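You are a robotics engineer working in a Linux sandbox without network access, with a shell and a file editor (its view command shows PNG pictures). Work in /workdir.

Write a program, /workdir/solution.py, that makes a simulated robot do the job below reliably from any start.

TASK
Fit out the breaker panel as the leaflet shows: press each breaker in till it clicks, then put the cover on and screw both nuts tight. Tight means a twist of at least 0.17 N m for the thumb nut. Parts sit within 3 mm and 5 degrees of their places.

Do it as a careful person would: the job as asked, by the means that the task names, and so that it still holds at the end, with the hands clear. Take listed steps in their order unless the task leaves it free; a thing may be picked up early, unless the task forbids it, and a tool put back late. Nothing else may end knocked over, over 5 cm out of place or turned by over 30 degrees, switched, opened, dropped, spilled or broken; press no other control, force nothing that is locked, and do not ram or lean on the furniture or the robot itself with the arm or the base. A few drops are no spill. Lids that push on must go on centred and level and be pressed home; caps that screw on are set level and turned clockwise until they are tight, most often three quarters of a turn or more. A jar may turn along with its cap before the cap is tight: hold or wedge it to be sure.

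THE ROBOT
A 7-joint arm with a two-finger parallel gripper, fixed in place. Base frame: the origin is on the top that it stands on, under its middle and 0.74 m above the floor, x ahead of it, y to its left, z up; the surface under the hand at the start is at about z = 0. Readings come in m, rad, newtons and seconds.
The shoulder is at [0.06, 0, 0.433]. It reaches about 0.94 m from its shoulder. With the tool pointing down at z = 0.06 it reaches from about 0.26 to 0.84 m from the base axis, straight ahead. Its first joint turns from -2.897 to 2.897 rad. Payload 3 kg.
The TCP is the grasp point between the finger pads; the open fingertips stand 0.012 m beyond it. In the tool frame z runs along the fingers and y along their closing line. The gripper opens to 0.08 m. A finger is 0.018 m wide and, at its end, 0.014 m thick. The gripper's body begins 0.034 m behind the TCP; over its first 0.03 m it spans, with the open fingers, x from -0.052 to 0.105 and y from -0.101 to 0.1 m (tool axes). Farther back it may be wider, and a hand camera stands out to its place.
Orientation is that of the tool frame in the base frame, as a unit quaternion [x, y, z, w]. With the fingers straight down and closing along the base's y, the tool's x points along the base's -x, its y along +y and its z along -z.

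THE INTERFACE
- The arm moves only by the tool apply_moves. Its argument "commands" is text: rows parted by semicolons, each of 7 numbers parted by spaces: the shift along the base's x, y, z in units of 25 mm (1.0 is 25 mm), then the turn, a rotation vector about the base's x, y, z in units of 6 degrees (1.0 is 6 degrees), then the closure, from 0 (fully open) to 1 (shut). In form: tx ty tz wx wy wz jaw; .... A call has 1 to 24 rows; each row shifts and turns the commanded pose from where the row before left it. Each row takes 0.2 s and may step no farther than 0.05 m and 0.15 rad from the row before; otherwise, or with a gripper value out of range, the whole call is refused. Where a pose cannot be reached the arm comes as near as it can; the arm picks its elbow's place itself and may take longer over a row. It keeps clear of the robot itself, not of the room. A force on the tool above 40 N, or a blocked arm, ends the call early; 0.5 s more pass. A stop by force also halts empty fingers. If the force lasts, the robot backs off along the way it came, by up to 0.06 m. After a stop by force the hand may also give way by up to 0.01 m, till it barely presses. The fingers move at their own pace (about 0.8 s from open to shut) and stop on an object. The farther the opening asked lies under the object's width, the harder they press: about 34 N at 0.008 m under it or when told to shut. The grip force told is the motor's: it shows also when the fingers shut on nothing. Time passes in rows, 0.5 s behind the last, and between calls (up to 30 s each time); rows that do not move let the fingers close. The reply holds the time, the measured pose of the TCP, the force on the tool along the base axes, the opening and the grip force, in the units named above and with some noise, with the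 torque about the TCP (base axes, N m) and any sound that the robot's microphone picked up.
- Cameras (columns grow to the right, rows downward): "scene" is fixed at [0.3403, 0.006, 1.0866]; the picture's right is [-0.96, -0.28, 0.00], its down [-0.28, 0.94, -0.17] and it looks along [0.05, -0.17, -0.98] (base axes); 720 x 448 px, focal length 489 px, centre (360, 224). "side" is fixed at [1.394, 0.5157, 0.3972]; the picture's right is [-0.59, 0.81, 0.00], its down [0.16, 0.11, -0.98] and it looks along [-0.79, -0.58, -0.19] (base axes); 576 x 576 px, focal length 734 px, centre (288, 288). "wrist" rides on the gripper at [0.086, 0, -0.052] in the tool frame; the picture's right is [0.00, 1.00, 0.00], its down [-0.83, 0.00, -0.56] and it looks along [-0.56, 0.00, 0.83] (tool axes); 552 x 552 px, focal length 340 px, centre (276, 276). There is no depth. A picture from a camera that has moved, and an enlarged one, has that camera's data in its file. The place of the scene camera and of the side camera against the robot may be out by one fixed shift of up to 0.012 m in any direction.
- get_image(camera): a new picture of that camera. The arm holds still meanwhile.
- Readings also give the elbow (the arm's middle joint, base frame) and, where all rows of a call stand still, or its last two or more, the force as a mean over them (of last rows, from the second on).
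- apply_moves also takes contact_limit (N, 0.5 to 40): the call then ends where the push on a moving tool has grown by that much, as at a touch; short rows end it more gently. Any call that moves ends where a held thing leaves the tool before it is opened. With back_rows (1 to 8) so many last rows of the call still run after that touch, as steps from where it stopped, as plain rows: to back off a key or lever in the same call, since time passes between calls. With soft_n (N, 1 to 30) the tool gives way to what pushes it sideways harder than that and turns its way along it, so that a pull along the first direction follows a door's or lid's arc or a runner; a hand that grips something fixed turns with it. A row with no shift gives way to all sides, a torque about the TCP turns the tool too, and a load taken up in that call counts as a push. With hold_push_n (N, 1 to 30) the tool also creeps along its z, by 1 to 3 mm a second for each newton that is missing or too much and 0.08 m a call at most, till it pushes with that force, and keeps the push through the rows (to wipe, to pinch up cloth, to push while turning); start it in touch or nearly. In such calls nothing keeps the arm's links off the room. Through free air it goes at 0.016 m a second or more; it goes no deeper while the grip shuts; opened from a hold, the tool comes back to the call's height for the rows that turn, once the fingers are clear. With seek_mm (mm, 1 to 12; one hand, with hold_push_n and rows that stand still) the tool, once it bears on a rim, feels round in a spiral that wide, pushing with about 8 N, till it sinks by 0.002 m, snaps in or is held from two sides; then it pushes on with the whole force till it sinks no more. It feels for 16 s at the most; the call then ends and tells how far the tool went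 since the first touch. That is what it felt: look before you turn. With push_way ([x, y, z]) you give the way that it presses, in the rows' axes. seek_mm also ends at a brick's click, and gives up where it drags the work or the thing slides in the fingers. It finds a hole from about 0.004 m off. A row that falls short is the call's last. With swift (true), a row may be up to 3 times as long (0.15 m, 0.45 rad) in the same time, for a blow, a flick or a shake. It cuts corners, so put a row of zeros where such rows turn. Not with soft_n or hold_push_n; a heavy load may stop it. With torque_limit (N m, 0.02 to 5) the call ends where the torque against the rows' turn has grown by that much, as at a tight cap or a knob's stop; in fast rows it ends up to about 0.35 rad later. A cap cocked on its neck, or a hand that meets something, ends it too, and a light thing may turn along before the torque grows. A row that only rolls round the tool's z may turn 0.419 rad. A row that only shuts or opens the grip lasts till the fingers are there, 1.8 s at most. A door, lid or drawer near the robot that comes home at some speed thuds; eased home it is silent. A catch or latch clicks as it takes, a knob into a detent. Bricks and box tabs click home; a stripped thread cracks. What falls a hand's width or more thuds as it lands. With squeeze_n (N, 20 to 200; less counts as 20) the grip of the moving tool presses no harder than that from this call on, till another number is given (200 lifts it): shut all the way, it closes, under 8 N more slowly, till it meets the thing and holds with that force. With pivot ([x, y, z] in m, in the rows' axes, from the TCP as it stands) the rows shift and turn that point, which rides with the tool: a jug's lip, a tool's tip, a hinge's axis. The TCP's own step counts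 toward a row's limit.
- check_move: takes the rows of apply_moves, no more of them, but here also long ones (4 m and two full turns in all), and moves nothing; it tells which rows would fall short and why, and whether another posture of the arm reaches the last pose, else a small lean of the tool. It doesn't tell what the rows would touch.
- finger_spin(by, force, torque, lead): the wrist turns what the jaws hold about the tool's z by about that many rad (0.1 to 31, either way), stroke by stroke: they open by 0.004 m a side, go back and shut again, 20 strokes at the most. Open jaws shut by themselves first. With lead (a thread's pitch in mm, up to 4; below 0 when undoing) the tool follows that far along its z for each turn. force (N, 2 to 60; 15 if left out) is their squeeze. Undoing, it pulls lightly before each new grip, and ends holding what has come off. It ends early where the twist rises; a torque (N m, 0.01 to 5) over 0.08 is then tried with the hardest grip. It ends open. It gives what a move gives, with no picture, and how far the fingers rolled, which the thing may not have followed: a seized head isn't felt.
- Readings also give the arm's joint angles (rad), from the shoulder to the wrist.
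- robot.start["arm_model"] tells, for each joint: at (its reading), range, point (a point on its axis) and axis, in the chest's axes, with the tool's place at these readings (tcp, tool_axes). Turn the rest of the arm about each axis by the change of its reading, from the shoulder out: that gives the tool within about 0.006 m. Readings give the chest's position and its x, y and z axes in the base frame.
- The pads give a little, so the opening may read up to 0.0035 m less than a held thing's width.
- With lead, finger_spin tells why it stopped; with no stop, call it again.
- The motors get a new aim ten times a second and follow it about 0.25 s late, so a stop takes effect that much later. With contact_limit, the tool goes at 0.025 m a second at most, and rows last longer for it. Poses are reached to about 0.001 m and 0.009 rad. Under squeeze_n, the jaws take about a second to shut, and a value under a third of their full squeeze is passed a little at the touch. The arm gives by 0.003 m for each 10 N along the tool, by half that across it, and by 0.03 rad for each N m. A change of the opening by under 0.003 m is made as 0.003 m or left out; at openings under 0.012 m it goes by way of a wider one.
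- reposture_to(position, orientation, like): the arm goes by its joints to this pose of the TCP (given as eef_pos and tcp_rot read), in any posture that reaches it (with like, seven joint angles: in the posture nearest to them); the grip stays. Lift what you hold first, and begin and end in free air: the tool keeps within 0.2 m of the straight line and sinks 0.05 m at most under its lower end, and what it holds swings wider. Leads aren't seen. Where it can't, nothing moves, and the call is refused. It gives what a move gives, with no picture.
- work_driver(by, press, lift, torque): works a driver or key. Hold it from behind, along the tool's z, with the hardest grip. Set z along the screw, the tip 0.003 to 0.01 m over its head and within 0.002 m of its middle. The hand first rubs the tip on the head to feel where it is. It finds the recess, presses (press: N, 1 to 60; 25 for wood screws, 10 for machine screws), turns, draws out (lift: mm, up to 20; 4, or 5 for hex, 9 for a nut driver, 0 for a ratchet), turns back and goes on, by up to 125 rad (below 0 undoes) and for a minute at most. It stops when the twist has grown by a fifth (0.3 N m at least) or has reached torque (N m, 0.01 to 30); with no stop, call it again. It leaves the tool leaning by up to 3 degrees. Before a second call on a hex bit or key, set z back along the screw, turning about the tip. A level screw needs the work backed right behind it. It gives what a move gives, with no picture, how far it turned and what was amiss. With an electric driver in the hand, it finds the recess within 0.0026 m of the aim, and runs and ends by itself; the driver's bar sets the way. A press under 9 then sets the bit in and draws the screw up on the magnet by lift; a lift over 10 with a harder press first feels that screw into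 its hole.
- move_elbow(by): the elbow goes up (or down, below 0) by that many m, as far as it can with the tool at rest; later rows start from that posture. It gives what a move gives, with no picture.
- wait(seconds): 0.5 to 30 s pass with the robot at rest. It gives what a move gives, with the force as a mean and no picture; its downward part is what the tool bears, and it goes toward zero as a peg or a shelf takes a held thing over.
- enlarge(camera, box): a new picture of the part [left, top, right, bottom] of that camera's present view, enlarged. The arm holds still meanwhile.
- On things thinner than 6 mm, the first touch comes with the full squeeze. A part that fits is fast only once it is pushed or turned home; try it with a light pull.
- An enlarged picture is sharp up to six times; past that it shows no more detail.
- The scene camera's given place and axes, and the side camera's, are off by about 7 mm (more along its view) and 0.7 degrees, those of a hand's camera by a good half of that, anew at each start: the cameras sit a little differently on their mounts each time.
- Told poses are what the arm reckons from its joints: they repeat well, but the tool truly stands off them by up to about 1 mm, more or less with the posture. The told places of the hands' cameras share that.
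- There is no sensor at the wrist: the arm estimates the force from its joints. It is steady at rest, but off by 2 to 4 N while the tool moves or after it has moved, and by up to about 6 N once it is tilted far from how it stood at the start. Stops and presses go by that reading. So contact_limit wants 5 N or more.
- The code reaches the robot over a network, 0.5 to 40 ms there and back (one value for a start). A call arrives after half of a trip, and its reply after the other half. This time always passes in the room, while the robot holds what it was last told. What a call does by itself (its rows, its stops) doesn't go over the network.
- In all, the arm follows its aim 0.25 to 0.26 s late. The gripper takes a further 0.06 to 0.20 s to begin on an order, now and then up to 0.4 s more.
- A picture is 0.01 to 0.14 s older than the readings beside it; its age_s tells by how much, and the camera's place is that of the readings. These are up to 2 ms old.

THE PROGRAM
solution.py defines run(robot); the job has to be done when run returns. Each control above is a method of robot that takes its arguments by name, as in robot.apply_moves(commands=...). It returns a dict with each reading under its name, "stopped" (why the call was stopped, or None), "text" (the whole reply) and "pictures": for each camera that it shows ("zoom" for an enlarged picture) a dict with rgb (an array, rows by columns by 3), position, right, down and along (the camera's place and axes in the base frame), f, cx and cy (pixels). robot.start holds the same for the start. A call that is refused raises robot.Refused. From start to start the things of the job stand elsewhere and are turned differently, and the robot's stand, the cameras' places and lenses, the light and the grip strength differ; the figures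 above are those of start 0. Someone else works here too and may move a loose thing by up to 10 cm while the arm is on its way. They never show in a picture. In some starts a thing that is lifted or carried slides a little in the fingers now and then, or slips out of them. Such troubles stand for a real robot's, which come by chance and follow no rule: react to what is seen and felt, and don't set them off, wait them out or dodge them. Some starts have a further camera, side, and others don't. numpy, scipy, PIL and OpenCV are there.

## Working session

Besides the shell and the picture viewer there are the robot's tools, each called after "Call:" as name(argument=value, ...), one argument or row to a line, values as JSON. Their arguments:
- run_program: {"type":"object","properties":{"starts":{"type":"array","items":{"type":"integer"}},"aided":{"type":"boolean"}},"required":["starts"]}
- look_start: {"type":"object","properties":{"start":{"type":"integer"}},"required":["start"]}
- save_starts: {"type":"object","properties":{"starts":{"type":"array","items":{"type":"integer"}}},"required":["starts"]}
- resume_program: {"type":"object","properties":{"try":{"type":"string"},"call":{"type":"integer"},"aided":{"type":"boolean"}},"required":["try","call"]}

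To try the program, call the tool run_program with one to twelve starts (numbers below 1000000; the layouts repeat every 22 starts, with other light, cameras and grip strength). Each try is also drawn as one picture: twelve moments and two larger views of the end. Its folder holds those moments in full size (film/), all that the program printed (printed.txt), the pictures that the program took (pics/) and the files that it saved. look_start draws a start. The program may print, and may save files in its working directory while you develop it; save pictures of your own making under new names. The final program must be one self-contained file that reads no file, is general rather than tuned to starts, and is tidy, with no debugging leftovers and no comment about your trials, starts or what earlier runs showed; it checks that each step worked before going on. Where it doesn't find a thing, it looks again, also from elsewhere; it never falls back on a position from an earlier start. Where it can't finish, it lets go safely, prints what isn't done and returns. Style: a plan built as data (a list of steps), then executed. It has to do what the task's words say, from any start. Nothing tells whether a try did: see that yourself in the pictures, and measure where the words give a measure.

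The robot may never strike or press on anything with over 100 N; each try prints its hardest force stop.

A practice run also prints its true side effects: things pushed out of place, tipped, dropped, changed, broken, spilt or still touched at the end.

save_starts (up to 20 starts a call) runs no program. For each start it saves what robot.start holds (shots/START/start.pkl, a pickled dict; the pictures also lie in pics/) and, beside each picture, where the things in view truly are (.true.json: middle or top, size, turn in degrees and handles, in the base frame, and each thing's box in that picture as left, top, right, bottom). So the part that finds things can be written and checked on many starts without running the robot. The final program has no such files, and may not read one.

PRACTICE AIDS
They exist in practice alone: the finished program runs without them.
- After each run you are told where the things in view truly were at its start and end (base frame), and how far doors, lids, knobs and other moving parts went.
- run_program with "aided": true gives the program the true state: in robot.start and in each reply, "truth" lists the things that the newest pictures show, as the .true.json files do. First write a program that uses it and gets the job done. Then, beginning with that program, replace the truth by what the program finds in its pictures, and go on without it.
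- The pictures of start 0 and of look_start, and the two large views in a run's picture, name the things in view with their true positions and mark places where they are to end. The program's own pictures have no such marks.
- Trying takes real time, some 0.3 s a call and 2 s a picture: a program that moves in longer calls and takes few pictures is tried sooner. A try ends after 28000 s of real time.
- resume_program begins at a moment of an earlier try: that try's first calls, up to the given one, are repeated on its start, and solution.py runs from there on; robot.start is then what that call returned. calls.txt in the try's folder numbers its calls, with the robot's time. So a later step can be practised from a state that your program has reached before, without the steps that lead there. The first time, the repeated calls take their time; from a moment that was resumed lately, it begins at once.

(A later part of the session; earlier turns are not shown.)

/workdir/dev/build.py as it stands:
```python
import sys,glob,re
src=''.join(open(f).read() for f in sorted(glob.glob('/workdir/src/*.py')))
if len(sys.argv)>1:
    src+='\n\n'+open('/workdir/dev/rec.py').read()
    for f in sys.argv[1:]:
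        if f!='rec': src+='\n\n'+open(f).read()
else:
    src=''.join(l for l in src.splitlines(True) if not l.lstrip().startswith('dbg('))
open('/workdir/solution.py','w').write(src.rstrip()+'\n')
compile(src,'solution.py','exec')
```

Call:
resume_program(
  try="036_start14",
  call=856,
  aided=true,
)

```text
start 14: the program ran to its end; ended at 1622 s after 85 calls; force stops 0; side effects: none; picture: runs/039_start14/film.png
truly, at the start (base frame, m): panel cover middle [0.076, -0.274, 0.03], turned 92.0 degrees; red double breaker middle [0.648, -0.15, 0.025], turned 130.0 degrees; green breaker middle [0.59, -0.296, 0.012], turned 62.0 degrees; blue breaker middle [0.482, -0.224, 0.037], turned -179.0 degrees; green breaker middle [0.676, -0.297, 0.012], turned -149.0 degrees; yellow double breaker middle [0.275, -0.117, 0.025], turned -92.0 degrees; blue breaker middle [0.627, -0.43, 0.012], turned 26.0 degrees; thumb nut middle [0.507, -0.347, 0.007], turned -109.0 degrees; thumb nut middle [0.366, -0.429, 0.007], turned -51.0 degrees; panel leaflet middle [0.312, -0.567, 0.133], turned -179.0 degrees; cover rest middle [0.076, -0.274, 0.009], turned -178.0 degrees; blue knob middle [-0.065, -0.365, 0.019], turned 0.0 degrees; blue cartridge middle [-0.065, -0.275, 0.027], turned -110.0 degrees
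truly, at the end (base frame, m): panel cover middle [0.35, -0.295, 0.079], turned -180.0 degrees; red double breaker middle [0.426, -0.295, 0.051], turned -180.0 degrees; green breaker middle [0.388, -0.295, 0.051], turned -180.0 degrees; blue breaker middle [0.363, -0.295, 0.051], turned 180.0 degrees; green breaker middle [0.337, -0.295, 0.051], turned 180.0 degrees; yellow double breaker middle [0.299, -0.295, 0.051], turned -180.0 degrees; blue breaker middle [0.261, -0.295, 0.051], turned -180.0 degrees; thumb nut middle [0.43, -0.234, 0.076], turned -39.0 degrees; thumb nut middle [0.366, -0.429, 0.007], turned -51.0 degrees; panel leaflet middle [0.312, -0.567, 0.133], turned -179.0 degrees; cover rest middle [0.076, -0.274, 0.009], turned -178.0 degrees
Done True
```

```bash
cd /workdir; grep -v "groups\|grips for\|tumbled\|STOPPED" runs/039_start14/log.txt | cut -c1-190 | head -60
```

```text
[1347.5]     collar 113.112 169.95
[1347.5]    made out nut 0.763 False [ 0.4981 -0.0627  0.0072] 179.998
[1347.5] pick nut w 0.024 lean 14.998 cost 3.625 play 0.014 roll 0.0 at [ 0.4981 -0.0627  0.0072] astray
[1366.9]     collar 25.004 16.941
[1366.9]   hover v 8 True 1.0 [-0.26  0.61 -0.05 -0.    0.    0.  ]
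[1374.0]   shut 0.024 38.3 [ 2.2 -0.7 -1.2] [ 0.15  0.45 -0.18 -0.09 -0.14 -0.22]
[1376.2]   in hand v 9 0.977 71 [-0.82 -0.11  0.14  0.01  0.16  0.03] gap 0.024 [ 1.2 -0.9 -1.7]
[1384.4]   in hand v 10 0.97 71 [ 0.12 -0.02 -0.09 -0.01  0.04  0.01] gap 0.024 [ 0.  -0.5 -2.7]
[1390.4]   put [ 0.6456 -0.1472 -2.5338] [ 1.1 -0.1 -0.5]
[1405.3]     collar 126.453 61.448
[1405.3]    made out nut 0.824 True [ 0.5147 -0.0833  0.0076] 0.002
[1405.3] pick nut w 0.024 lean 0.002 cost 0.382 play 0.014 roll 0.0 at [ 0.5147 -0.0833  0.0076] 
[1418.3]     collar 21.0 5.27
[1418.3]   hover v 18 True 0.899 [-0.05  0.1  -0.03 -0.    0.   -0.  ]
[1425.6]   shut 0.024 38.0 [ 1.7 -1.4 -0.2] [-0.5   0.18 -0.27 -0.07  0.09  0.1 ]
[1427.8]   in hand v 19 0.959 68 [ 0.14 -0.06  0.34  0.08  0.06 -0.01] gap 0.024 [ 0.7 -0.5  1.1]
[1433.3]   in hand v 20 0.958 66 [-0.23  0.    0.16  0.1   0.04  0.01] gap 0.024 [ 1.2 -0.5 -1.6]
[1433.3]   panel 1.0 12 [ 0.05 -0.07  0.01  0.    0.    0.  ]
[1434.9]   in hand v 21 0.946 66 [ 0.03 -0.   -0.01  0.04 -0.02 -0.  ] gap 0.024 [ 0.8 -1.1  1.3]
[1434.9]   panel 0.714 12 [ 0.07 -0.43  0.05  0.    0.    0.01]
[1439.3]   nut touch 6.455 [ 0.7 -0.2 -0.8] [-0.26 -0.11 -6.46  0.17  0.37  0.1 ]
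[1439.3]    [finger_spin t=1486.3] fingers rolled: 12.008 | strokes: 5  [-0.4, 0.5, 0.3]
[1486.3]   nut at 22 0.895 [ 0.34 -0.44  5.    0.01  0.01 -0.  ]
[1487.3]    [finger_spin t=1542.3] fingers rolled: 12.008 | strokes: 6  [0.6, 0.7, 0.1]
[1542.3]   nut at 23 0.938 [ 0.38 -0.52  3.04  0.03  0.01 -0.  ]
[1543.3]    [finger_spin t=1598.9] fingers rolled: 12.008 | strokes: 6  [0.1, -1.7, -0.7]
[1598.9]   nut at 24 0.952 [ 0.4   0.03  0.78  0.   -0.   -0.  ]
[1620.1] after nut v 25 0.939 49 [ 0.16 -0.09  0.62  0.    0.   -0.  ] exact 0.939 [0.1  0.11 0.24 0.   0.   0.  ]
[1620.1] Done True
```

```bash
cd /workdir && python3 dev/build.py rec && cp -r src dev/src_v040 && du -sh runs && df -h /workdir | tail -1
```

```text
12G	runs
/dev/vda        252G   14G   68G  17% /
```

Call:
run_program(
  starts=[9,22,23,24,25,26],
)

```text
start 9: the program ran to its end; ended at 1204 s after 605 calls; force stops 0; side effects: none; picture: runs/040_start9/film.png
truly, at the start (base frame, m): panel cover middle [0.238, 0.244, 0.03], turned 175.0 degrees; red double breaker middle [0.442, 0.666, 0.025], turned 135.0 degrees; green breaker middle [0.401, 0.51, 0.037], turned 156.0 degrees; blue breaker middle [0.151, 0.422, 0.012], turned -38.0 degrees; green breaker middle [0.149, 0.761, 0.012], turned 102.0 degrees; yellow double breaker middle [0.087, 0.536, 0.025], turned -42.0 degrees; blue breaker middle [0.245, 0.643, 0.012], turned 67.0 degrees; thumb nut middle [0.332, 0.654, 0.007], turned 48.0 degrees; thumb nut middle [0.065, 0.381, 0.007], turned 109.0 degrees; panel leaflet middle [0.552, 0.372, 0.133], turned -87.0 degrees; cover rest middle [0.238, 0.244, 0.009], turned -95.0 degrees
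truly, at the end (base frame, m): panel cover middle [0.295, 0.451, 0.079], turned -90.0 degrees; red double breaker middle [0.295, 0.526, 0.051], turned -90.0 degrees; green breaker middle [0.295, 0.488, 0.051], turned -90.0 degrees; blue breaker middle [0.295, 0.463, 0.051], turned -90.0 degrees; green breaker middle [0.295, 0.437, 0.051], turned -90.0 degrees; yellow double breaker middle [0.295, 0.399, 0.051], turned -90.0 degrees; blue breaker middle [0.295, 0.361, 0.051], turned -90.0 degrees; thumb nut middle [0.234, 0.53, 0.076], turned 35.0 degrees; thumb nut middle [0.356, 0.4, 0.076], turned 57.0 degrees; panel leaflet middle [0.552, 0.372, 0.133], turned -87.0 degrees; cover rest middle [0.238, 0.244, 0.009], turned -95.0 degrees; blue knob middle [0.365, 0.035, 0.019], turned 90.0 degrees; blue cartridge middle [0.275, 0.035, 0.027], turned -20.0 degrees; bonnet nut middle [0.19, 0.035, 0.006], turned 90.0 degrees
Done: the panel is fitted out.

start 22: the program ran to its end; ended at 1364 s after 620 calls; force stops 0; side effects: none; picture: runs/040_start22/film.png
truly, at the start (base frame, m): panel cover middle [0.116, -0.302, 0.03], turned 111.0 degrees; red double breaker middle [0.435, -0.098, 0.025], turned 114.0 degrees; green breaker middle [0.465, -0.404, 0.037], turned -79.0 degrees; blue breaker middle [0.68, -0.471, 0.012], turned 77.0 degrees; green breaker middle [0.687, -0.188, 0.012], turned 42.0 degrees; yellow double breaker middle [0.567, -0.052, 0.025], turned 170.0 degrees; blue breaker middle [0.32, -0.094, 0.012], turned -50.0 degrees; thumb nut middle [0.583, -0.321, 0.007], turned 131.0 degrees; thumb nut middle [0.593, -0.146, 0.007], turned 66.0 degrees
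truly, at the end (base frame, m): panel cover middle [0.35, -0.295, 0.079], turned 180.0 degrees; red double breaker middle [0.426, -0.295, 0.051], turned 180.0 degrees; green breaker middle [0.388, -0.295, 0.051], turned 180.0 degrees; blue breaker middle [0.261, -0.295, 0.051], turned -180.0 degrees; green breaker middle [0.337, -0.295, 0.051], turned 180.0 degrees; yellow double breaker middle [0.299, -0.295, 0.051], turned 180.0 degrees; blue breaker middle [0.363, -0.295, 0.051], turned 180.0 degrees; thumb nut middle [0.43, -0.234, 0.076], turned 125.0 degrees; thumb nut middle [0.3, -0.356, 0.076], turned 18.0 degrees; panel leaflet middle [0.382, -0.565, 0.133], turned 179.0 degrees; cover rest middle [0.116, -0.302, 0.009], turned -159.0 degrees; blue knob middle [-0.065, -0.365, 0.019], turned 0.0 degrees; blue cartridge middle [-0.065, -0.275, 0.027], turned -110.0 degrees; bonnet nut middle [-0.065, -0.19, 0.006], turned 0.0 degrees
Trouble with the green breaker in slot 3: the green part has fallen.
Trouble with the blue breaker in slot 8: the blue part has fallen.
Trouble with the cover: the cover part has fallen.
Done: the panel is fitted out.

start 23: the program ran to its end; ended at 1339 s after 668 calls; force stops 0; side effects: none; picture: runs/040_start23/film.png
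truly, at the start (base frame, m): panel cover middle [0.378, 0.111, 0.03], turned 117.0 degrees; red double breaker middle [0.811, 0.402, 0.025], turned 83.0 degrees; green breaker middle [0.74, 0.162, 0.012], turned -41.0 degrees; blue breaker middle [0.455, 0.379, 0.012], turned 126.0 degrees; green breaker middle [0.531, 0.291, 0.037], turned -67.0 degrees; yellow double breaker middle [0.736, 0.327, 0.025], turned -126.0 degrees; blue breaker middle [0.644, 0.524, 0.012], turned 65.0 degrees; thumb nut middle [0.67, 0.303, 0.007], turned -161.0 degrees; thumb nut middle [0.629, 0.388, 0.007], turned -148.0 degrees; blue knob middle [0.354, -0.163, 0.019], turned 45.0 degrees; blue cartridge middle [0.29, -0.099, 0.027], turned -65.0 degrees; red knob middle [0.293, -0.223, 0.019], turned 45.0 degrees; red cartridge middle [0.237, -0.152, 0.027], turned -115.0 degrees; bonnet nut middle [0.23, -0.039, 0.006], turned 45.0 degrees; cover rest middle [0.378, 0.111, 0.009], turned -153.0 degrees; bonnet nut middle [0.177, -0.092, 0.006], turned 45.0 degrees
truly, at the end (base frame, m): panel cover middle [0.598, 0.181, 0.079], turned -135.0 degrees; red double breaker middle [0.651, 0.234, 0.051], turned -135.0 degrees; green breaker middle [0.589, 0.171, 0.051], turned -135.0 degrees; blue breaker middle [0.606, 0.189, 0.051], turned -136.0 degrees; green breaker middle [0.624, 0.207, 0.051], turned -135.0 degrees; yellow double breaker middle [0.562, 0.144, 0.051], turned -135.0 degrees; blue breaker middle [0.535, 0.117, 0.051], turned -135.0 degrees; thumb nut middle [0.605, 0.102, 0.076], turned 136.0 degrees; thumb nut middle [0.611, 0.28, 0.076], turned -164.0 degrees; panel leaflet middle [0.791, -0.013, 0.133], turned -135.0 degrees; cover rest middle [0.378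, 0.111, 0.009], turned -153.0 degrees; blue knob middle [0.354, -0.163, 0.019], turned 45.0 degrees; blue cartridge middle [0.29, -0.099, 0.027], turned -65.0 degrees; bonnet nut middle [0.23, -0.039, 0.006], turned 45.0 degrees
Trouble with the front nut: the nut part has fallen.
Trouble with the front nut: the nut part has fallen.
Done: the panel is fitted out.

start 24: the program ran to its end; ended at 1318 s after 618 calls; force stops 0; side effects: none; picture: runs/040_start24/film.png
truly, at the start (base frame, m): panel cover middle [0.037, -0.271, 0.03], turned 94.0 degrees; red double breaker middle [0.614, -0.152, 0.025], turned 23.0 degrees; green breaker middle [0.534, -0.036, 0.012], turned 59.0 degrees; blue breaker middle [0.645, -0.053, 0.012], turned -165.0 degrees; green breaker middle [0.617, -0.392, 0.012], turned -137.0 degrees; yellow double breaker middle [0.508, -0.333, 0.025], turned -121.0 degrees; blue breaker middle [0.361, 0.029, 0.012], turned -62.0 degrees; thumb nut middle [0.551, -0.227, 0.007], turned 175.0 degrees; thumb nut middle [0.453, -0.196, 0.007], turned 45.0 degrees; panel leaflet middle [0.32, -0.514, 0.133], turned 180.0 degrees
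truly, at the end (base frame, m): panel cover middle [0.301, -0.245, 0.079], turned -180.0 degrees; red double breaker middle [0.376, -0.245, 0.051], turned 180.0 degrees; green breaker middle [0.338, -0.245, 0.051], turned 180.0 degrees; blue breaker middle [0.211, -0.245, 0.051], turned 180.0 degrees; green breaker middle [0.287, -0.245, 0.051], turned 180.0 degrees; yellow double breaker middle [0.249, -0.245, 0.051], turned 180.0 degrees; blue breaker middle [0.313, -0.245, 0.051], turned 180.0 degrees; thumb nut middle [0.38, -0.184, 0.076], turned 106.0 degrees; thumb nut middle [0.25, -0.306, 0.076], turned -75.0 degrees; panel leaflet middle [0.32, -0.514, 0.133], turned 180.0 degrees; cover rest middle [0.038, -0.271, 0.009], turned -176.0 degrees; blue knob middle [-0.115, -0.315, 0.019], turned 0.0 degrees; blue cartridge middle [-0.115, -0.225, 0.027], turned -110.0 degrees
Trouble with the green breaker in slot 3: the green part is not between the fingers.
Done: the panel is fitted out.

start 25: the program ran to its end; ended at 1171 s after 555 calls; force stops 0; side effects: none; picture: runs/040_start25/film.png
truly, at the start (base frame, m): panel cover middle [0.049, -0.298, 0.03], turned 113.0 degrees; red double breaker middle [0.617, -0.34, 0.025], turned -9.0 degrees; green breaker middle [0.392, -0.018, 0.012], turned 20.0 degrees; blue breaker middle [0.616, -0.19, 0.012], turned -173.0 degrees; green breaker middle [0.442, -0.131, 0.012], turned 87.0 degrees; yellow double breaker middle [0.239, -0.096, 0.025], turned -64.0 degrees; blue breaker middle [0.491, -0.283, 0.012], turned 43.0 degrees; thumb nut middle [0.564, -0.045, 0.007], turned 28.0 degrees; thumb nut middle [0.507, -0.381, 0.007], turned -104.0 degrees
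truly, at the end (base frame, m): panel cover middle [0.299, -0.295, 0.079], turned 180.0 degrees; red double breaker middle [0.376, -0.295, 0.051], turned 180.0 degrees; green breaker middle [0.287, -0.295, 0.051], turned 180.0 degrees; blue breaker middle [0.211, -0.295, 0.051], turned 180.0 degrees; green breaker middle [0.338, -0.295, 0.051], turned 180.0 degrees; yellow double breaker middle [0.249, -0.295, 0.051], turned 180.0 degrees; blue breaker middle [0.313, -0.295, 0.051], turned 180.0 degrees; thumb nut middle [0.25, -0.356, 0.076], turned -21.0 degrees; thumb nut middle [0.38, -0.234, 0.076], turned -149.0 degrees; panel leaflet middle [0.311, -0.557, 0.133], turned 179.0 degrees; cover rest middle [0.049, -0.298, 0.009], turned -157.0 degrees; blue knob middle [-0.115, -0.365, 0.019], turned 0.0 degrees; blue cartridge middle [-0.115, -0.275, 0.027], turned -110.0 degrees; bonnet nut middle [-0.115, -0.19, 0.006], turned 0.0 degrees
Trouble with the blue breaker in slot 8: the blue part was not reached, as the hand met something.
Done: the panel is fitted out.

start 26: the program ran to its end; ended at 1324 s after 655 calls; force stops 0; side effects: none; picture: runs/040_start26/film.png
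truly, at the start (base frame, m): panel cover middle [0.258, 0.062, 0.03], turned 143.0 degrees; red double breaker middle [0.69, 0.363, 0.025], turned -23.0 degrees; green breaker middle [0.757, 0.254, 0.012], turned -114.0 degrees; blue breaker middle [0.437, 0.403, 0.012], turned -126.0 degrees; green breaker middle [0.598, 0.511, 0.012], turned 66.0 degrees; yellow double breaker middle [0.555, 0.377, 0.025], turned -109.0 degrees; blue breaker middle [0.847, 0.301, 0.012], turned 67.0 degrees; thumb nut middle [0.526, 0.578, 0.007], turned -24.0 degrees; thumb nut middle [0.404, 0.294, 0.007], turned 153.0 degrees; panel leaflet middle [0.608, -0.043, 0.133], turned -146.0 degrees; cover rest middle [0.258, 0.062, 0.009], turned -127.0 degrees; blue knob middle [0.283, -0.163, 0.019], turned 45.0 degrees; blue cartridge middle [0.219, -0.099, 0.027], turned -65.0 degrees; bonnet nut middle [0.159, -0.039, 0.006], turned 45.0 degrees
truly, at the end (base frame, m): panel cover middle [0.528, 0.18, 0.079], turned -135.0 degrees; red double breaker middle [0.581, 0.234, 0.051], turned -135.0 degrees; green breaker middle [0.554, 0.207, 0.051], turned -135.0 degrees; blue breaker middle [0.536, 0.189, 0.051], turned -135.0 degrees; green breaker middle [0.518, 0.171, 0.051], turned -135.0 degrees; yellow double breaker middle [0.491, 0.144, 0.051], turned -135.0 degrees; blue breaker middle [0.464, 0.117, 0.051], turned -135.0 degrees; thumb nut middle [0.535, 0.102, 0.076], turned -87.0 degrees; thumb nut middle [0.54, 0.28, 0.076], turned 127.0 degrees; panel leaflet middle [0.608, -0.043, 0.133], turned -146.0 degrees; cover rest middle [0.258, 0.062, 0.009], turned -127.0 degrees; blue knob middle [0.283, -0.163, 0.019], turned 45.0 degrees; blue cartridge middle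 [0.219, -0.099, 0.027], turned -65.0 degrees; bonnet nut middle [0.159, -0.039, 0.006], turned 45.0 degrees
Done: the panel is fitted out.
```

```bash
cd /workdir; python3 dev/sumlog.py 040 170 | grep -v "slid?\|in hand"
```

```text
== 040_start9 18 picks
[ 782.6]   nut touch 10.531 [ 0.  -0.9 -1. ] [  0.08  -0.18 -10.53   0.08  -0.05  -0.36]
[ 788.9]   nut sought 6.831 [-0.6 -0.5 -0.1] [-0.6  -0.1  -6.83  0.08 -0.05 -0.36]
== 040_start22 19 picks
[ 189.0]    [reposture_to t=190.2] stopped: the held thing left the tool; the commanded pose is now the measured one STOPPED [0.6, -0.5, 1.9]
[ 191.4] Trouble with the green breaker in slot 3: the green part has fallen.
[ 693.0]    [reposture_to t=695.4] stopped: the held thing left the tool; the commanded pose is now the measured one STOPPED [1.8, -2.3, 0.3]
[ 696.5] Trouble with the blue breaker in slot 8: the blue part has fallen.
[ 793.3]    [apply_moves t=795.0] heard: snap | stopped in row 6: the force on the tool changed by as much as was asked; the commanded pose now lies on the row's line, as
[ 817.8]    [apply_moves t=819.4] stopped in row 6: the held thing left the tool; the commanded pose is now the measured one STOPPED [1.0, -0.6, -0.7]
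[ 820.6] Trouble with the cover: the cover part has fallen.
[1168.1]   nut touch 10.451 [ 1.4 -1.4 -0.5] [ -0.21  -0.43 -10.45   0.09   0.11  -0.07]
[1180.2]   nut sought 5.951 [ 0.  -0.8  0. ] [-0.3   0.08 -5.95  0.08  0.22 -0.53]
== 040_start23 21 picks
[ 781.4]    [apply_moves t=782.9] stopped in row 6: the held thing left the tool; the commanded pose is now the measured one STOPPED [0.2, 0.2, -1.1]
[ 784.0] Trouble with the front nut: the nut part has fallen.
[ 819.0]    [apply_moves t=821.4] stopped in row 8: the held thing left the tool; the commanded pose is now the measured one STOPPED [-0.8, 0.4, 1.1]
[ 822.5] Trouble with the front nut: the nut part has fallen.
[ 870.4]   nut touch 11.122 [-1.6  0.7  1.1] [  0.03   0.43 -11.12   0.19  -0.09   0.16]
[ 876.8]   nut sought 6.922 [-0.5  0.8  1. ] [ 0.24 -0.2  -6.92  0.21 -0.35 -0.24]
== 040_start24 19 picks
[ 199.1] Trouble with the green breaker in slot 3: the green part is not between the fingers.
[ 374.4]    [apply_moves t=376.1] heard: snap | stopped in row 6: the force on the tool changed by as much as was asked; the commanded pose now lies on the row's line, as
[ 785.1]   nut touch 10.99 [-0.4 -0.9 -1. ] [  0.39  -0.18 -10.99  -0.14  -0.24  -0.01]
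[ 792.2]   nut sought 6.89 [ 0.8  0.5 -1.4] [ 0.48 -0.06 -6.89  0.15 -0.54  0.21]
== 040_start25 17 picks
[ 558.7] Trouble with the blue breaker in slot 8: the blue part was not reached, as the hand met something.
[ 760.9]   nut touch 11.727 [-0.2  0.2  0. ] [ -0.7    0.91 -11.73   0.09   0.27  -0.14]
[ 766.9]   nut sought 6.827 [-0.3 -1.   0.3] [ 0.1  -0.26 -6.83 -0.01  0.04  0.02]
== 040_start26 21 picks
[  73.5]   hover v 22 False
[ 888.4]   nut touch 7.192 [-0.6  0.4 -0.5] [ 0.21 -0.26 -7.19  0.24  0.03 -0.15]
```

```bash
cd /workdir && awk '{t=substr($0,2,6)+0; if (t>535 && t<600) print}' runs/040_start25/log.txt | cut -c1-260 | grep -v "groups\|tumbled"; echo; awk '{t=substr($0,2,6)+0; if (t>170 && t<240) print}' runs/040_start24/log.txt | cut -c1-200| grep -v "groups\|tumbled"; echo;  awk '{t=substr($0,2,6)+0; if (t>50 && t<110) print}' runs/040_start26/log.txt | cut -c1-200| grep -v "groups\|tumbled"
```

```text
[ 538.1] after yellow v 69 0.876 284 [ 0.34 -0.9   0.18 -0.02  0.1  -0.56] exact 0.878 [ 0.22 -0.64  0.11  0.24  0.17 -0.42]
[ 538.1] grips for seat [np.float64(0.32), np.float64(0.65)] 2
[ 538.1] pick blue w 0.044 lean 20.157 cost 1.728 play 0.014 roll 0.0 at [ 0.6174 -0.1897  0.0117] 
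[ 551.7]   hover v 70 True 0.58 [-0.03  0.16  0.07  0.31 -0.04 -0.01]
[ 554.0]    [apply_moves t=557.2] stopped in row 13: the force on the tool changed by as much as was asked; the commanded pose now lies on the row's line, as far along as the tool got STOPPED [0.3, 0.6, 2.0]
[ 558.7] Trouble with the blue breaker in slot 8: the blue part was not reached, as the hand met something.
[ 580.6]    made out blue 0.697 True [ 0.6009 -0.1327  0.0115] 89.999
[ 580.6] grips for seat [np.float64(0.32), np.float64(0.65)] 2
[ 580.6] pick blue w 0.044 lean 19.999 cost 1.833 play 0.014 roll 0.0 at [ 0.6009 -0.1327  0.0115] 

[ 171.3]    [apply_moves t=172.2] heard: snap  [-7.3, 6.1, 23.2]
[ 172.2]   pressed True 0.225 [-7.3  6.1 23.2]
[ 179.0] after red v 33 0.912 299 [-0.04  0.09  0.54  0.1   0.09 -0.11] exact 0.875 [-0.03  0.03  0.46  0.04  0.01 -0.07]
[ 179.0] grips for seat [np.float64(0.1), np.float64(0.95)] 2
[ 179.0] pick green w 0.044 lean 30.137 cost 1.462 play 0.014 roll 0.0 at [ 0.5332 -0.0362  0.0122] 
[ 187.7]   hover v 35 True 0.675 [-0.52 -0.17 -0.24  0.05  0.05  0.02]
[ 195.4]   shut 0.0 26.3 [ 0.2  1.1 -2. ] [ 0.83 -0.94  0.15 -0.36 -0.07  0.24]
[ 199.1] Trouble with the green breaker in slot 3: the green part is not between the fingers.
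[ 217.8]    made out green 0.775 True [0.4754 0.0058 0.012 ] 90.001
[ 217.8] grips for seat [np.float64(0.1), np.float64(0.95)] 2
[ 217.8] pick green w 0.044 lean 30.001 cost 1.401 play 0.014 roll 0.0 at [0.4754 0.0058 0.012 ] 
[ 230.8]   hover v 40 True 1.0 [0. 0. 0. 0. 0. 0.]
[ 237.8]   shut 0.043 36.8 [ 1.3  0.8 -2.5] [ 0.63 -0.43  0.33  0.02  0.04  0.52]

[  60.5] calibrated 10 [-0.16 -3.61  2.35 -0.13 -0.07 -0.09] [ 526.84  179.77   -0.08    0.03   -0.14 -134.99]
[  60.5] missing []
[  60.5] grips for seat [np.float64(0.0), np.float64(0.54)] 2
[  60.5] pick red w 0.044 lean 20.124 cost 1.346 play 0.014 roll 0.0 at [0.6901 0.363  0.0236] 
[  73.5]   hover v 22 False
[  73.5] pick red w 0.065 lean 14.984 cost 0.899 play 0.014 roll 0.0 at [0.7411 0.3913 0.024 ] 
[  84.5]   hover v 24 True 0.74 [  0.13 -35.51   7.76   0.01   0.04   0.07]
[  84.5] pick red w 0.065 lean 15.058 cost 1.237 play 0.014 roll 0.0 at [0.7732 0.4083 0.0241] 
[  94.3]   hover v 25 True 0.657 [ 0.14 -0.13  0.19  0.07 -0.07  0.03]
[ 101.5]   shut 0.065 43.4 [ 1.5  0.5 -0.5] [ 0.13  1.04 -0.79  0.18  0.07 -0.02]
[ 101.5]   lift [-0.0247 -0.0247  0.05  ]
[ 103.8]   in hand v 26 0.863 372 [ 0.06 -0.2   0.28 -0.3  -0.07  0.16] gap 0.065 [ 0.4  0.8 -1.7]
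```

Call:
run_program(
  starts=[27,28,29,30,31,32,33,34],
)

```text
start 27: the program ran to its end; ended at 1290 s after 729 calls; force stops 0; side effects: none; picture: runs/041_start27/film.png
truly, at the start (base frame, m): panel cover middle [0.313, 0.008, 0.03], turned 139.0 degrees; red double breaker middle [0.711, 0.347, 0.025], turned -64.0 degrees; green breaker middle [0.422, 0.161, 0.037], turned -34.0 degrees; blue breaker middle [0.831, 0.277, 0.012], turned 137.0 degrees; green breaker middle [0.496, 0.487, 0.012], turned 66.0 degrees; yellow double breaker middle [0.593, 0.288, 0.025], turned 21.0 degrees; blue breaker middle [0.635, 0.433, 0.012], turned 165.0 degrees; thumb nut middle [0.487, 0.312, 0.007], turned -88.0 degrees; thumb nut middle [0.667, 0.109, 0.007], turned 69.0 degrees
truly, at the end (base frame, m): panel cover middle [0.527, 0.109, 0.079], turned -135.0 degrees; red double breaker middle [0.581, 0.163, 0.051], turned -135.0 degrees; green breaker middle [0.554, 0.137, 0.051], turned -135.0 degrees; blue breaker middle [0.464, 0.047, 0.051], turned -135.0 degrees; green breaker middle [0.518, 0.101, 0.051], turned -135.0 degrees; yellow double breaker middle [0.491, 0.074, 0.051], turned -135.0 degrees; blue breaker middle [0.536, 0.119, 0.051], turned -135.0 degrees; thumb nut middle [0.54, 0.209, 0.076], turned -113.0 degrees; thumb nut middle [0.694, 0.109, 0.013], turned 88.0 degrees; panel leaflet middle [0.736, -0.041, 0.133], turned -140.0 degrees; ridge cap middle [0.972, 0.335, 0.013], turned -45.0 degrees; cover rest middle [0.314, 0.008, 0.009], turned -131.0 degrees; yard sign middle [1.088, 0.218, 0.018], turned -123.0 degrees
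Trouble with the blue breaker in slot 8: the blue part has fallen.
Trouble with the back nut: the nut part has fallen.
Trouble with the back nut: the nut part offers no grip within reach.
Trouble with the back nut: the nut part offers no grip within reach.
Trouble with the back nut: the nut part offers no grip within reach.
Trouble with the back nut: the nut part offers no grip within reach.
Trouble with the back nut: the nut part offers no grip within reach.
Trouble with the back nut: the nut part offers no grip within reach.
Trouble with the back nut: the nut part offers no grip within reach.
Trouble with the back nut: the nut part offers no grip within reach.
Trouble with the back nut: the nut part offers no grip within reach.
Trouble with the back nut: the nut part offers no grip within reach.
Trouble with the back nut: the nut part offers no grip within reach.
Trouble with the back nut: the nut part offers no grip within reach.
Trouble with the back nut: the nut part offers no grip within reach.
Not done: the back nut.

start 28: the program ran to its end; ended at 1484 s after 705 calls; force stops 0; side effects: none; picture: runs/041_start28/film.png
truly, at the start (base frame, m): panel cover middle [0.321, 0.024, 0.03], turned 112.0 degrees; red double breaker middle [0.73, 0.313, 0.025], turned 61.0 degrees; green breaker middle [0.852, 0.23, 0.012], turned -74.0 degrees; blue breaker middle [0.66, 0.208, 0.037], turned 169.0 degrees; green breaker middle [0.64, 0.385, 0.012], turned 178.0 degrees; yellow double breaker middle [0.721, 0.16, 0.025], turned 135.0 degrees; blue breaker middle [0.446, 0.362, 0.012], turned -117.0 degrees; thumb nut middle [0.393, 0.275, 0.007], turned 19.0 degrees; thumb nut middle [0.409, 0.2, 0.007], turned 7.0 degrees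; cover rest middle [0.321, 0.024, 0.009], turned -158.0 degrees; panel leaflet middle [0.731, -0.066, 0.133], turned -135.0 degrees
truly, at the end (base frame, m): panel cover middle [0.526, 0.11, 0.079], turned -135.0 degrees; red double breaker middle [0.581, 0.163, 0.051], turned -135.0 degrees; green breaker middle [0.518, 0.101, 0.051], turned -136.0 degrees; blue breaker middle [0.536, 0.118, 0.051], turned -135.0 degrees; green breaker middle [0.554, 0.136, 0.051], turned -135.0 degrees; yellow double breaker middle [0.491, 0.074, 0.051], turned -135.0 degrees; blue breaker middle [0.464, 0.047, 0.051], turned -135.0 degrees; thumb nut middle [0.535, 0.031, 0.076], turned -20.0 degrees; thumb nut middle [0.54, 0.209, 0.076], turned 9.0 degrees; panel leaflet middle [0.731, -0.066, 0.133], turned -135.0 degrees; cover rest middle [0.321, 0.024, 0.009], turned -159.0 degrees; blue knob middle [0.283, -0.233, 0.019], turned 45.0 degrees; blue cartridge middle [0.219, -0.17, 0.027], turned -65.0 degrees; bonnet nut middle [0.159, -0.11, 0.006], turned 45.0 degrees
Trouble with the green breaker in slot 3: the green part has fallen.
Trouble with the green breaker in slot 5: the green part is not between the fingers.
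Trouble with the blue breaker in slot 8: the blue part has fallen.
Trouble with the blue breaker in slot 8: the blue part has fallen.
Done: the panel is fitted out.

start 29: the program ran to its end; ended at 1108 s after 521 calls; force stops 0; side effects: none; picture: runs/041_start29/film.png
truly, at the start (base frame, m): panel cover middle [0.194, -0.267, 0.03], turned 96.0 degrees; red double breaker middle [0.644, -0.015, 0.025], turned 3.0 degrees; green breaker middle [0.396, -0.046, 0.012], turned 117.0 degrees; blue breaker middle [0.697, -0.145, 0.012], turned 68.0 degrees; green breaker middle [0.502, -0.021, 0.012], turned 108.0 degrees; yellow double breaker middle [0.623, -0.344, 0.025], turned 22.0 degrees; blue breaker middle [0.731, -0.355, 0.012], turned -174.0 degrees; thumb nut middle [0.583, -0.174, 0.007], turned 80.0 degrees; thumb nut middle [0.595, -0.238, 0.007], turned 141.0 degrees; panel leaflet middle [0.391, -0.514, 0.133], turned -179.0 degrees; cover rest middle [0.195, -0.267, 0.009], turned -174.0 degrees
truly, at the end (base frame, m): panel cover middle [0.4, -0.245, 0.079], turned 180.0 degrees; red double breaker middle [0.476, -0.245, 0.051], turned 180.0 degrees; green breaker middle [0.438, -0.245, 0.051], turned 180.0 degrees; blue breaker middle [0.413, -0.245, 0.051], turned 180.0 degrees; green breaker middle [0.387, -0.245, 0.051], turned 180.0 degrees; yellow double breaker middle [0.349, -0.245, 0.051], turned 180.0 degrees; blue breaker middle [0.311, -0.245, 0.051], turned 180.0 degrees; thumb nut middle [0.48, -0.184, 0.076], turned 71.0 degrees; thumb nut middle [0.35, -0.306, 0.076], turned 120.0 degrees; panel leaflet middle [0.391, -0.514, 0.133], turned -179.0 degrees; cover rest middle [0.195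, -0.267, 0.009], turned -174.0 degrees; blue knob middle [-0.015, -0.315, 0.019], turned 0.0 degrees; blue cartridge middle [-0.015, -0.225, 0.027], turned -110.0 degrees; bonnet nut middle [-0.015, -0.14, 0.006], turned 0.0 degrees
Done: the panel is fitted out.

start 30: the program ran to its end; ended at 1224 s after 603 calls; force stops 0; side effects: none; picture: runs/041_start30/film.png
truly, at the start (base frame, m): panel cover middle [0.285, -0.013, 0.03], turned 135.0 degrees; red double breaker middle [0.748, 0.341, 0.037], turned -134.0 degrees; green breaker middle [0.706, 0.141, 0.012], turned -97.0 degrees; blue breaker middle [0.616, 0.283, 0.012], turned -150.0 degrees; green breaker middle [0.631, 0.454, 0.012], turned 176.0 degrees; yellow double breaker middle [0.506, 0.384, 0.025], turned 141.0 degrees; blue breaker middle [0.825, 0.264, 0.012], turned -24.0 degrees; thumb nut middle [0.544, -0.037, 0.007], turned -30.0 degrees; thumb nut middle [0.718, 0.268, 0.007], turned 36.0 degrees; blue knob middle [0.283, -0.233, 0.019], turned 45.0 degrees; blue cartridge middle [0.219, -0.17, 0.027], turned -65.0 degrees; cover rest middle [0.285, -0.013, 0.009], turned -135.0 degrees; red knob middle [0.223, -0.293, 0.019], turned 45.0 degrees; red cartridge middle [0.166, -0.223, 0.027], turned -115.0 degrees; panel leaflet middle [0.777, -0.029, 0.133], turned -134.0 degrees
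truly, at the end (base frame, m): panel cover middle [0.527, 0.109, 0.079], turned -135.0 degrees; red double breaker middle [0.581, 0.163, 0.051], turned -135.0 degrees; green breaker middle [0.518, 0.101, 0.051], turned -135.0 degrees; blue breaker middle [0.536, 0.119, 0.051], turned -135.0 degrees; green breaker middle [0.554, 0.137, 0.051], turned -135.0 degrees; yellow double breaker middle [0.491, 0.074, 0.051], turned -135.0 degrees; blue breaker middle [0.464, 0.047, 0.051], turned -135.0 degrees; thumb nut middle [0.535, 0.031, 0.076], turned -95.0 degrees; thumb nut middle [0.54, 0.209, 0.076], turned 42.0 degrees; panel leaflet middle [0.777, -0.029, 0.133], turned -134.0 degrees; cover rest middle [0.285, -0.013, 0.009], turned -135.0 degrees; blue knob middle [0.283, -0.233, 0.019], turned 45.0 degrees; blue cartridge middle [0.219, -0.17, 0.027], turned -65.0 degrees; bonnet nut middle [0.159, -0.11, 0.006], turned 45.0 degrees
Done: the panel is fitted out.

start 31: the program ran to its end; ended at 1244 s after 615 calls; force stops 0; side effects: none; picture: runs/041_start31/film.png
truly, at the start (base frame, m): panel cover middle [0.238, 0.244, 0.03], turned 175.0 degrees; red double breaker middle [0.442, 0.666, 0.025], turned 135.0 degrees; green breaker middle [0.401, 0.51, 0.037], turned 156.0 degrees; blue breaker middle [0.151, 0.422, 0.012], turned -38.0 degrees; green breaker middle [0.149, 0.761, 0.012], turned 102.0 degrees; yellow double breaker middle [0.087, 0.536, 0.025], turned -42.0 degrees; blue breaker middle [0.245, 0.643, 0.012], turned 67.0 degrees; thumb nut middle [0.332, 0.654, 0.007], turned 48.0 degrees; thumb nut middle [0.065, 0.381, 0.007], turned 109.0 degrees
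truly, at the end (base frame, m): panel cover middle [0.296, 0.45, 0.079], turned -90.0 degrees; red double breaker middle [0.295, 0.526, 0.051], turned -90.0 degrees; green breaker middle [0.295, 0.488, 0.051], turned -90.0 degrees; blue breaker middle [0.295, 0.463, 0.051], turned -90.0 degrees; green breaker middle [0.295, 0.437, 0.051], turned -90.0 degrees; yellow double breaker middle [0.295, 0.399, 0.051], turned -90.0 degrees; blue breaker middle [0.295, 0.361, 0.051], turned -90.0 degrees; thumb nut middle [0.234, 0.53, 0.076], turned 36.0 degrees; thumb nut middle [0.356, 0.4, 0.076], turned 57.0 degrees; panel leaflet middle [0.552, 0.372, 0.133], turned -87.0 degrees; cover rest middle [0.238, 0.244, 0.009], turned -95.0 degrees; blue knob middle [0.365, 0.035, 0.019], turned 90.0 degrees; blue cartridge middle [0.275, 0.035, 0.027], turned -20.0 degrees; bonnet nut middle [0.19, 0.035, 0.006], turned 90.0 degrees
Done: the panel is fitted out.

start 32: the program ran to its end; ended at 1743 s after 920 calls; force stops 0; side effects: none; picture: runs/041_start32/film.png
truly, at the start (base frame, m): panel cover middle [0.299, -0.055, 0.03], turned 132.0 degrees; red double breaker middle [0.69, 0.399, 0.025], turned 161.0 degrees; green breaker middle [0.484, 0.401, 0.012], turned -175.0 degrees; blue breaker middle [0.777, 0.271, 0.012], turned -166.0 degrees; green breaker middle [0.6, 0.457, 0.012], turned 147.0 degrees; yellow double breaker middle [0.343, 0.154, 0.025], turned 98.0 degrees; blue breaker middle [0.705, 0.194, 0.012], turned -108.0 degrees; thumb nut middle [0.54, 0.329, 0.007], turned 119.0 degrees; thumb nut middle [0.507, -0.073, 0.007], turned -104.0 degrees
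truly, at the end (base frame, m): panel cover middle [0.528, 0.11, 0.079], turned -135.0 degrees; red double breaker middle [0.581, 0.163, 0.051], turned -135.0 degrees; green breaker middle [0.554, 0.137, 0.051], turned -135.0 degrees; blue breaker middle [0.536, 0.119, 0.051], turned -135.0 degrees; green breaker middle [0.518, 0.101, 0.051], turned -135.0 degrees; yellow double breaker middle [0.491, 0.074, 0.051], turned -135.0 degrees; blue breaker middle [0.464, 0.047, 0.051], turned -135.0 degrees; thumb nut middle [0.54, 0.209, 0.076], turned 87.0 degrees; thumb nut middle [0.535, 0.031, 0.076], turned 117.0 degrees; panel leaflet middle [0.719, -0.052, 0.133], turned -134.0 degrees; cover rest middle [0.299, -0.055, 0.009], turned -138.0 degrees; blue knob middle [0.283, -0.233, 0.019], turned 45.0 degrees; blue cartridge middle [0.219, -0.17, 0.027], turned -65.0 degrees; bonnet nut middle [0.159, -0.11, 0.006], turned 45.0 degrees
Trouble with the red breaker in slots 1 and 2: the red part has fallen.
Trouble with the blue breaker in slot 8: the blue part has fallen.
Trouble with the cover: the cover part has fallen.
Trouble with the back nut: the nut part has fallen.
Trouble with the back nut: the nut part has fallen.
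Trouble with the back nut: the nut part has fallen.
Trouble with the back nut: the nut part offers no grip within reach.
Trouble with the back nut: the nut part has fallen.
Trouble with the back nut: the nut part offers no grip within reach.
Trouble with the back nut: the nut part has fallen.
Done: the panel is fitted out.

start 33: the program ran to its end; ended at 1282 s after 638 calls; force stops 1, the hardest at 40 N; side effects: none; picture: runs/041_start33/film.png
truly, at the start (base frame, m): panel cover middle [0.26, -0.024, 0.03], turned -175.0 degrees; red double breaker middle [0.146, 0.436, 0.025], turned -87.0 degrees; green breaker middle [0.378, 0.508, 0.012], turned -135.0 degrees; blue breaker middle [0.042, 0.528, 0.012], turned 9.0 degrees; green breaker middle [0.199, 0.596, 0.012], turned 13.0 degrees; yellow double breaker middle [0.119, 0.308, 0.025], turned 31.0 degrees; blue breaker middle [0.261, 0.479, 0.012], turned 11.0 degrees; thumb nut middle [0.394, 0.409, 0.007], turned 180.0 degrees; thumb nut middle [0.409, 0.117, 0.007], turned 76.0 degrees
truly, at the end (base frame, m): panel cover middle [0.295, 0.25, 0.079], turned -90.0 degrees; red double breaker middle [0.295, 0.326, 0.051], turned -90.0 degrees; green breaker middle [0.295, 0.237, 0.052], turned -90.0 degrees; blue breaker middle [0.295, 0.263, 0.051], turned -90.0 degrees; green breaker middle [0.295, 0.288, 0.051], turned -90.0 degrees; yellow double breaker middle [0.295, 0.199, 0.051], turned -90.0 degrees; blue breaker middle [0.295, 0.161, 0.051], turned -90.0 degrees; thumb nut middle [0.234, 0.33, 0.076], turned 129.0 degrees; thumb nut middle [0.356, 0.2, 0.076], turned 56.0 degrees; panel leaflet middle [0.557, 0.24, 0.133], turned -92.0 degrees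; cover rest middle [0.26, -0.024, 0.009], turned -85.0 degrees; blue knob middle [0.365, -0.165, 0.019], turned 90.0 degrees; blue cartridge middle [0.275, -0.165, 0.027], turned -20.0 degrees
Trouble with the green breaker in slot 5: the green part was not reached, as the hand met something.
Done: the panel is fitted out.

start 34: the program ran to its end; ended at 1319 s after 632 calls; force stops 0; side effects: none; picture: runs/041_start34/film.png
truly, at the start (base frame, m): panel cover middle [0.305, 0.212, 0.03], turned -166.0 degrees; red double breaker middle [0.4, 0.744, 0.025], turned -129.0 degrees; green breaker middle [0.381, 0.624, 0.012], turned -82.0 degrees; blue breaker middle [0.173, 0.591, 0.012], turned 163.0 degrees; green breaker middle [0.046, 0.621, 0.012], turned 124.0 degrees; yellow double breaker middle [0.096, 0.333, 0.025], turned 72.0 degrees; blue breaker middle [0.079, 0.472, 0.012], turned -56.0 degrees; thumb nut middle [0.256, 0.658, 0.007], turned -104.0 degrees; thumb nut middle [0.163, 0.423, 0.007], turned 173.0 degrees; panel leaflet middle [0.566, 0.451, 0.133], turned -91.0 degrees; cover rest middle [0.305, 0.212, 0.009], turned -76.0 degrees
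truly, at the end (base frame, m): panel cover middle [0.295, 0.451, 0.079], turned -90.0 degrees; red double breaker middle [0.295, 0.526, 0.051], turned -90.0 degrees; green breaker middle [0.295, 0.437, 0.051], turned -90.0 degrees; blue breaker middle [0.295, 0.463, 0.051], turned -90.0 degrees; green breaker middle [0.295, 0.488, 0.051], turned -90.0 degrees; yellow double breaker middle [0.295, 0.399, 0.051], turned -90.0 degrees; blue breaker middle [0.295, 0.361, 0.051], turned -90.0 degrees; thumb nut middle [0.234, 0.53, 0.076], turned 107.0 degrees; thumb nut middle [0.356, 0.4, 0.076], turned 124.0 degrees; panel leaflet middle [0.566, 0.451, 0.133], turned -91.0 degrees; cover rest middle [0.305, 0.212, 0.009], turned -76.0 degrees; blue knob middle [0.365, 0.035, 0.019], turned 90.0 degrees; blue cartridge middle [0.275, 0.035, 0.027], turned -20.0 degrees; bonnet nut middle [0.19, 0.035, 0.006], turned 90.0 degrees
Trouble with the green breaker in slot 3: the green part has fallen.
Done: the panel is fitted out.
```

```bash
cd /workdir; python3 dev/sumlog.py 041 150 | grep -v "slid?\|in hand\|nut touch\|nut sought\|left the tool\|heard: snap"
```

```text
== 041_start27 17 picks
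[ 595.0] Trouble with the blue breaker in slot 8: the blue part has fallen.
[ 996.6] Trouble with the back nut: the nut part has fallen.
[1017.1] Trouble with the back nut: the nut part offers no grip within reach.
[1047.2] Trouble with the back nut: the nut part offers no grip within reach.
[1067.0] Trouble with the back nut: the nut part offers no grip within reach.
[1086.2] Trouble with the back nut: the nut part offers no grip within reach.
[1110.0] Trouble with the back nut: the nut part offers no grip within reach.
[1129.0] Trouble with the back nut: the nut part offers no grip within reach.
[1151.1] Trouble with the back nut: the nut part offers no grip within reach.
[1170.5] Trouble with the back nut: the nut part offers no grip within reach.
[1193.8] Trouble with the back nut: the nut part offers no grip within reach.
[1215.0] Trouble with the back nut: the nut part offers no grip within reach.
[1237.8] Trouble with the back nut: the nut part offers no grip within reach.
[1259.0] Trouble with the back nut: the nut part offers no grip within reach.
[1281.4] Trouble with the back nut: the nut part offers no grip within reach.
[1289.6] Not done: the back nut.
== 041_start28 23 picks
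[ 283.3] Trouble with the green breaker in slot 3: the green part has fallen.
[ 465.7] Trouble with the green breaker in slot 5: the green part is not between the fingers.
[ 761.5] Trouble with the blue breaker in slot 8: the blue part has fallen.
[ 842.3] Trouble with the blue breaker in slot 8: the blue part has fallen.
[1259.9] after nut v 129 0.866 48 [ 0.32  0.83 -1.4  -0.    0.   -0.  ] exact 0.781 [ 0.02  0.01 -0.18 -0.    0.    0.  ]
[1482.8] after nut v 137 0.917 48 [ 0.59 -0.92  1.57  0.    0.   -0.  ] exact 0.792 [-0.01 -0.12  0.02  0.    0.   -0.  ]
== 041_start29 15 picks
== 041_start30 18 picks
== 041_start31 19 picks
== 041_start32 29 picks
[ 130.9] Trouble with the red breaker in slots 1 and 2: the red part has fallen.
[ 443.1]   stands v 60 False 0.779 [0. 0. 0. 0. 0. 0.]
[ 659.8] Trouble with the blue breaker in slot 8: the blue part has fallen.
[ 798.8] Trouble with the cover: the cover part has fallen.
[1095.7] Trouble with the back nut: the nut part has fallen.
[1140.1] Trouble with the back nut: the nut part has fallen.
[1229.2] Trouble with the back nut: the nut part has fallen.
[1301.0] Trouble with the back nut: the nut part offers no grip within reach.
[1341.4] Trouble with the back nut: the nut part has fallen.
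[1357.4] Trouble with the back nut: the nut part offers no grip within reach.
[1451.3] Trouble with the back nut: the nut part has fallen.
== 041_start33 20 picks
[ 363.7]    [apply_moves t=366.8] stopped in row 13: the force on the tool passed its limit at 40 N (the readings are from after the stop); the comman
[ 368.4] Trouble with the green breaker in slot 5: the green part was not reached, as the hand met something.
[ 491.4]    [apply_moves t=492.4] heard: pop  [0.8, -1.4, -0.4]
== 041_start34 21 picks
[ 182.2] Trouble with the green breaker in slot 3: the green part has fallen.
[ 631.3]   hover v 87 False
```

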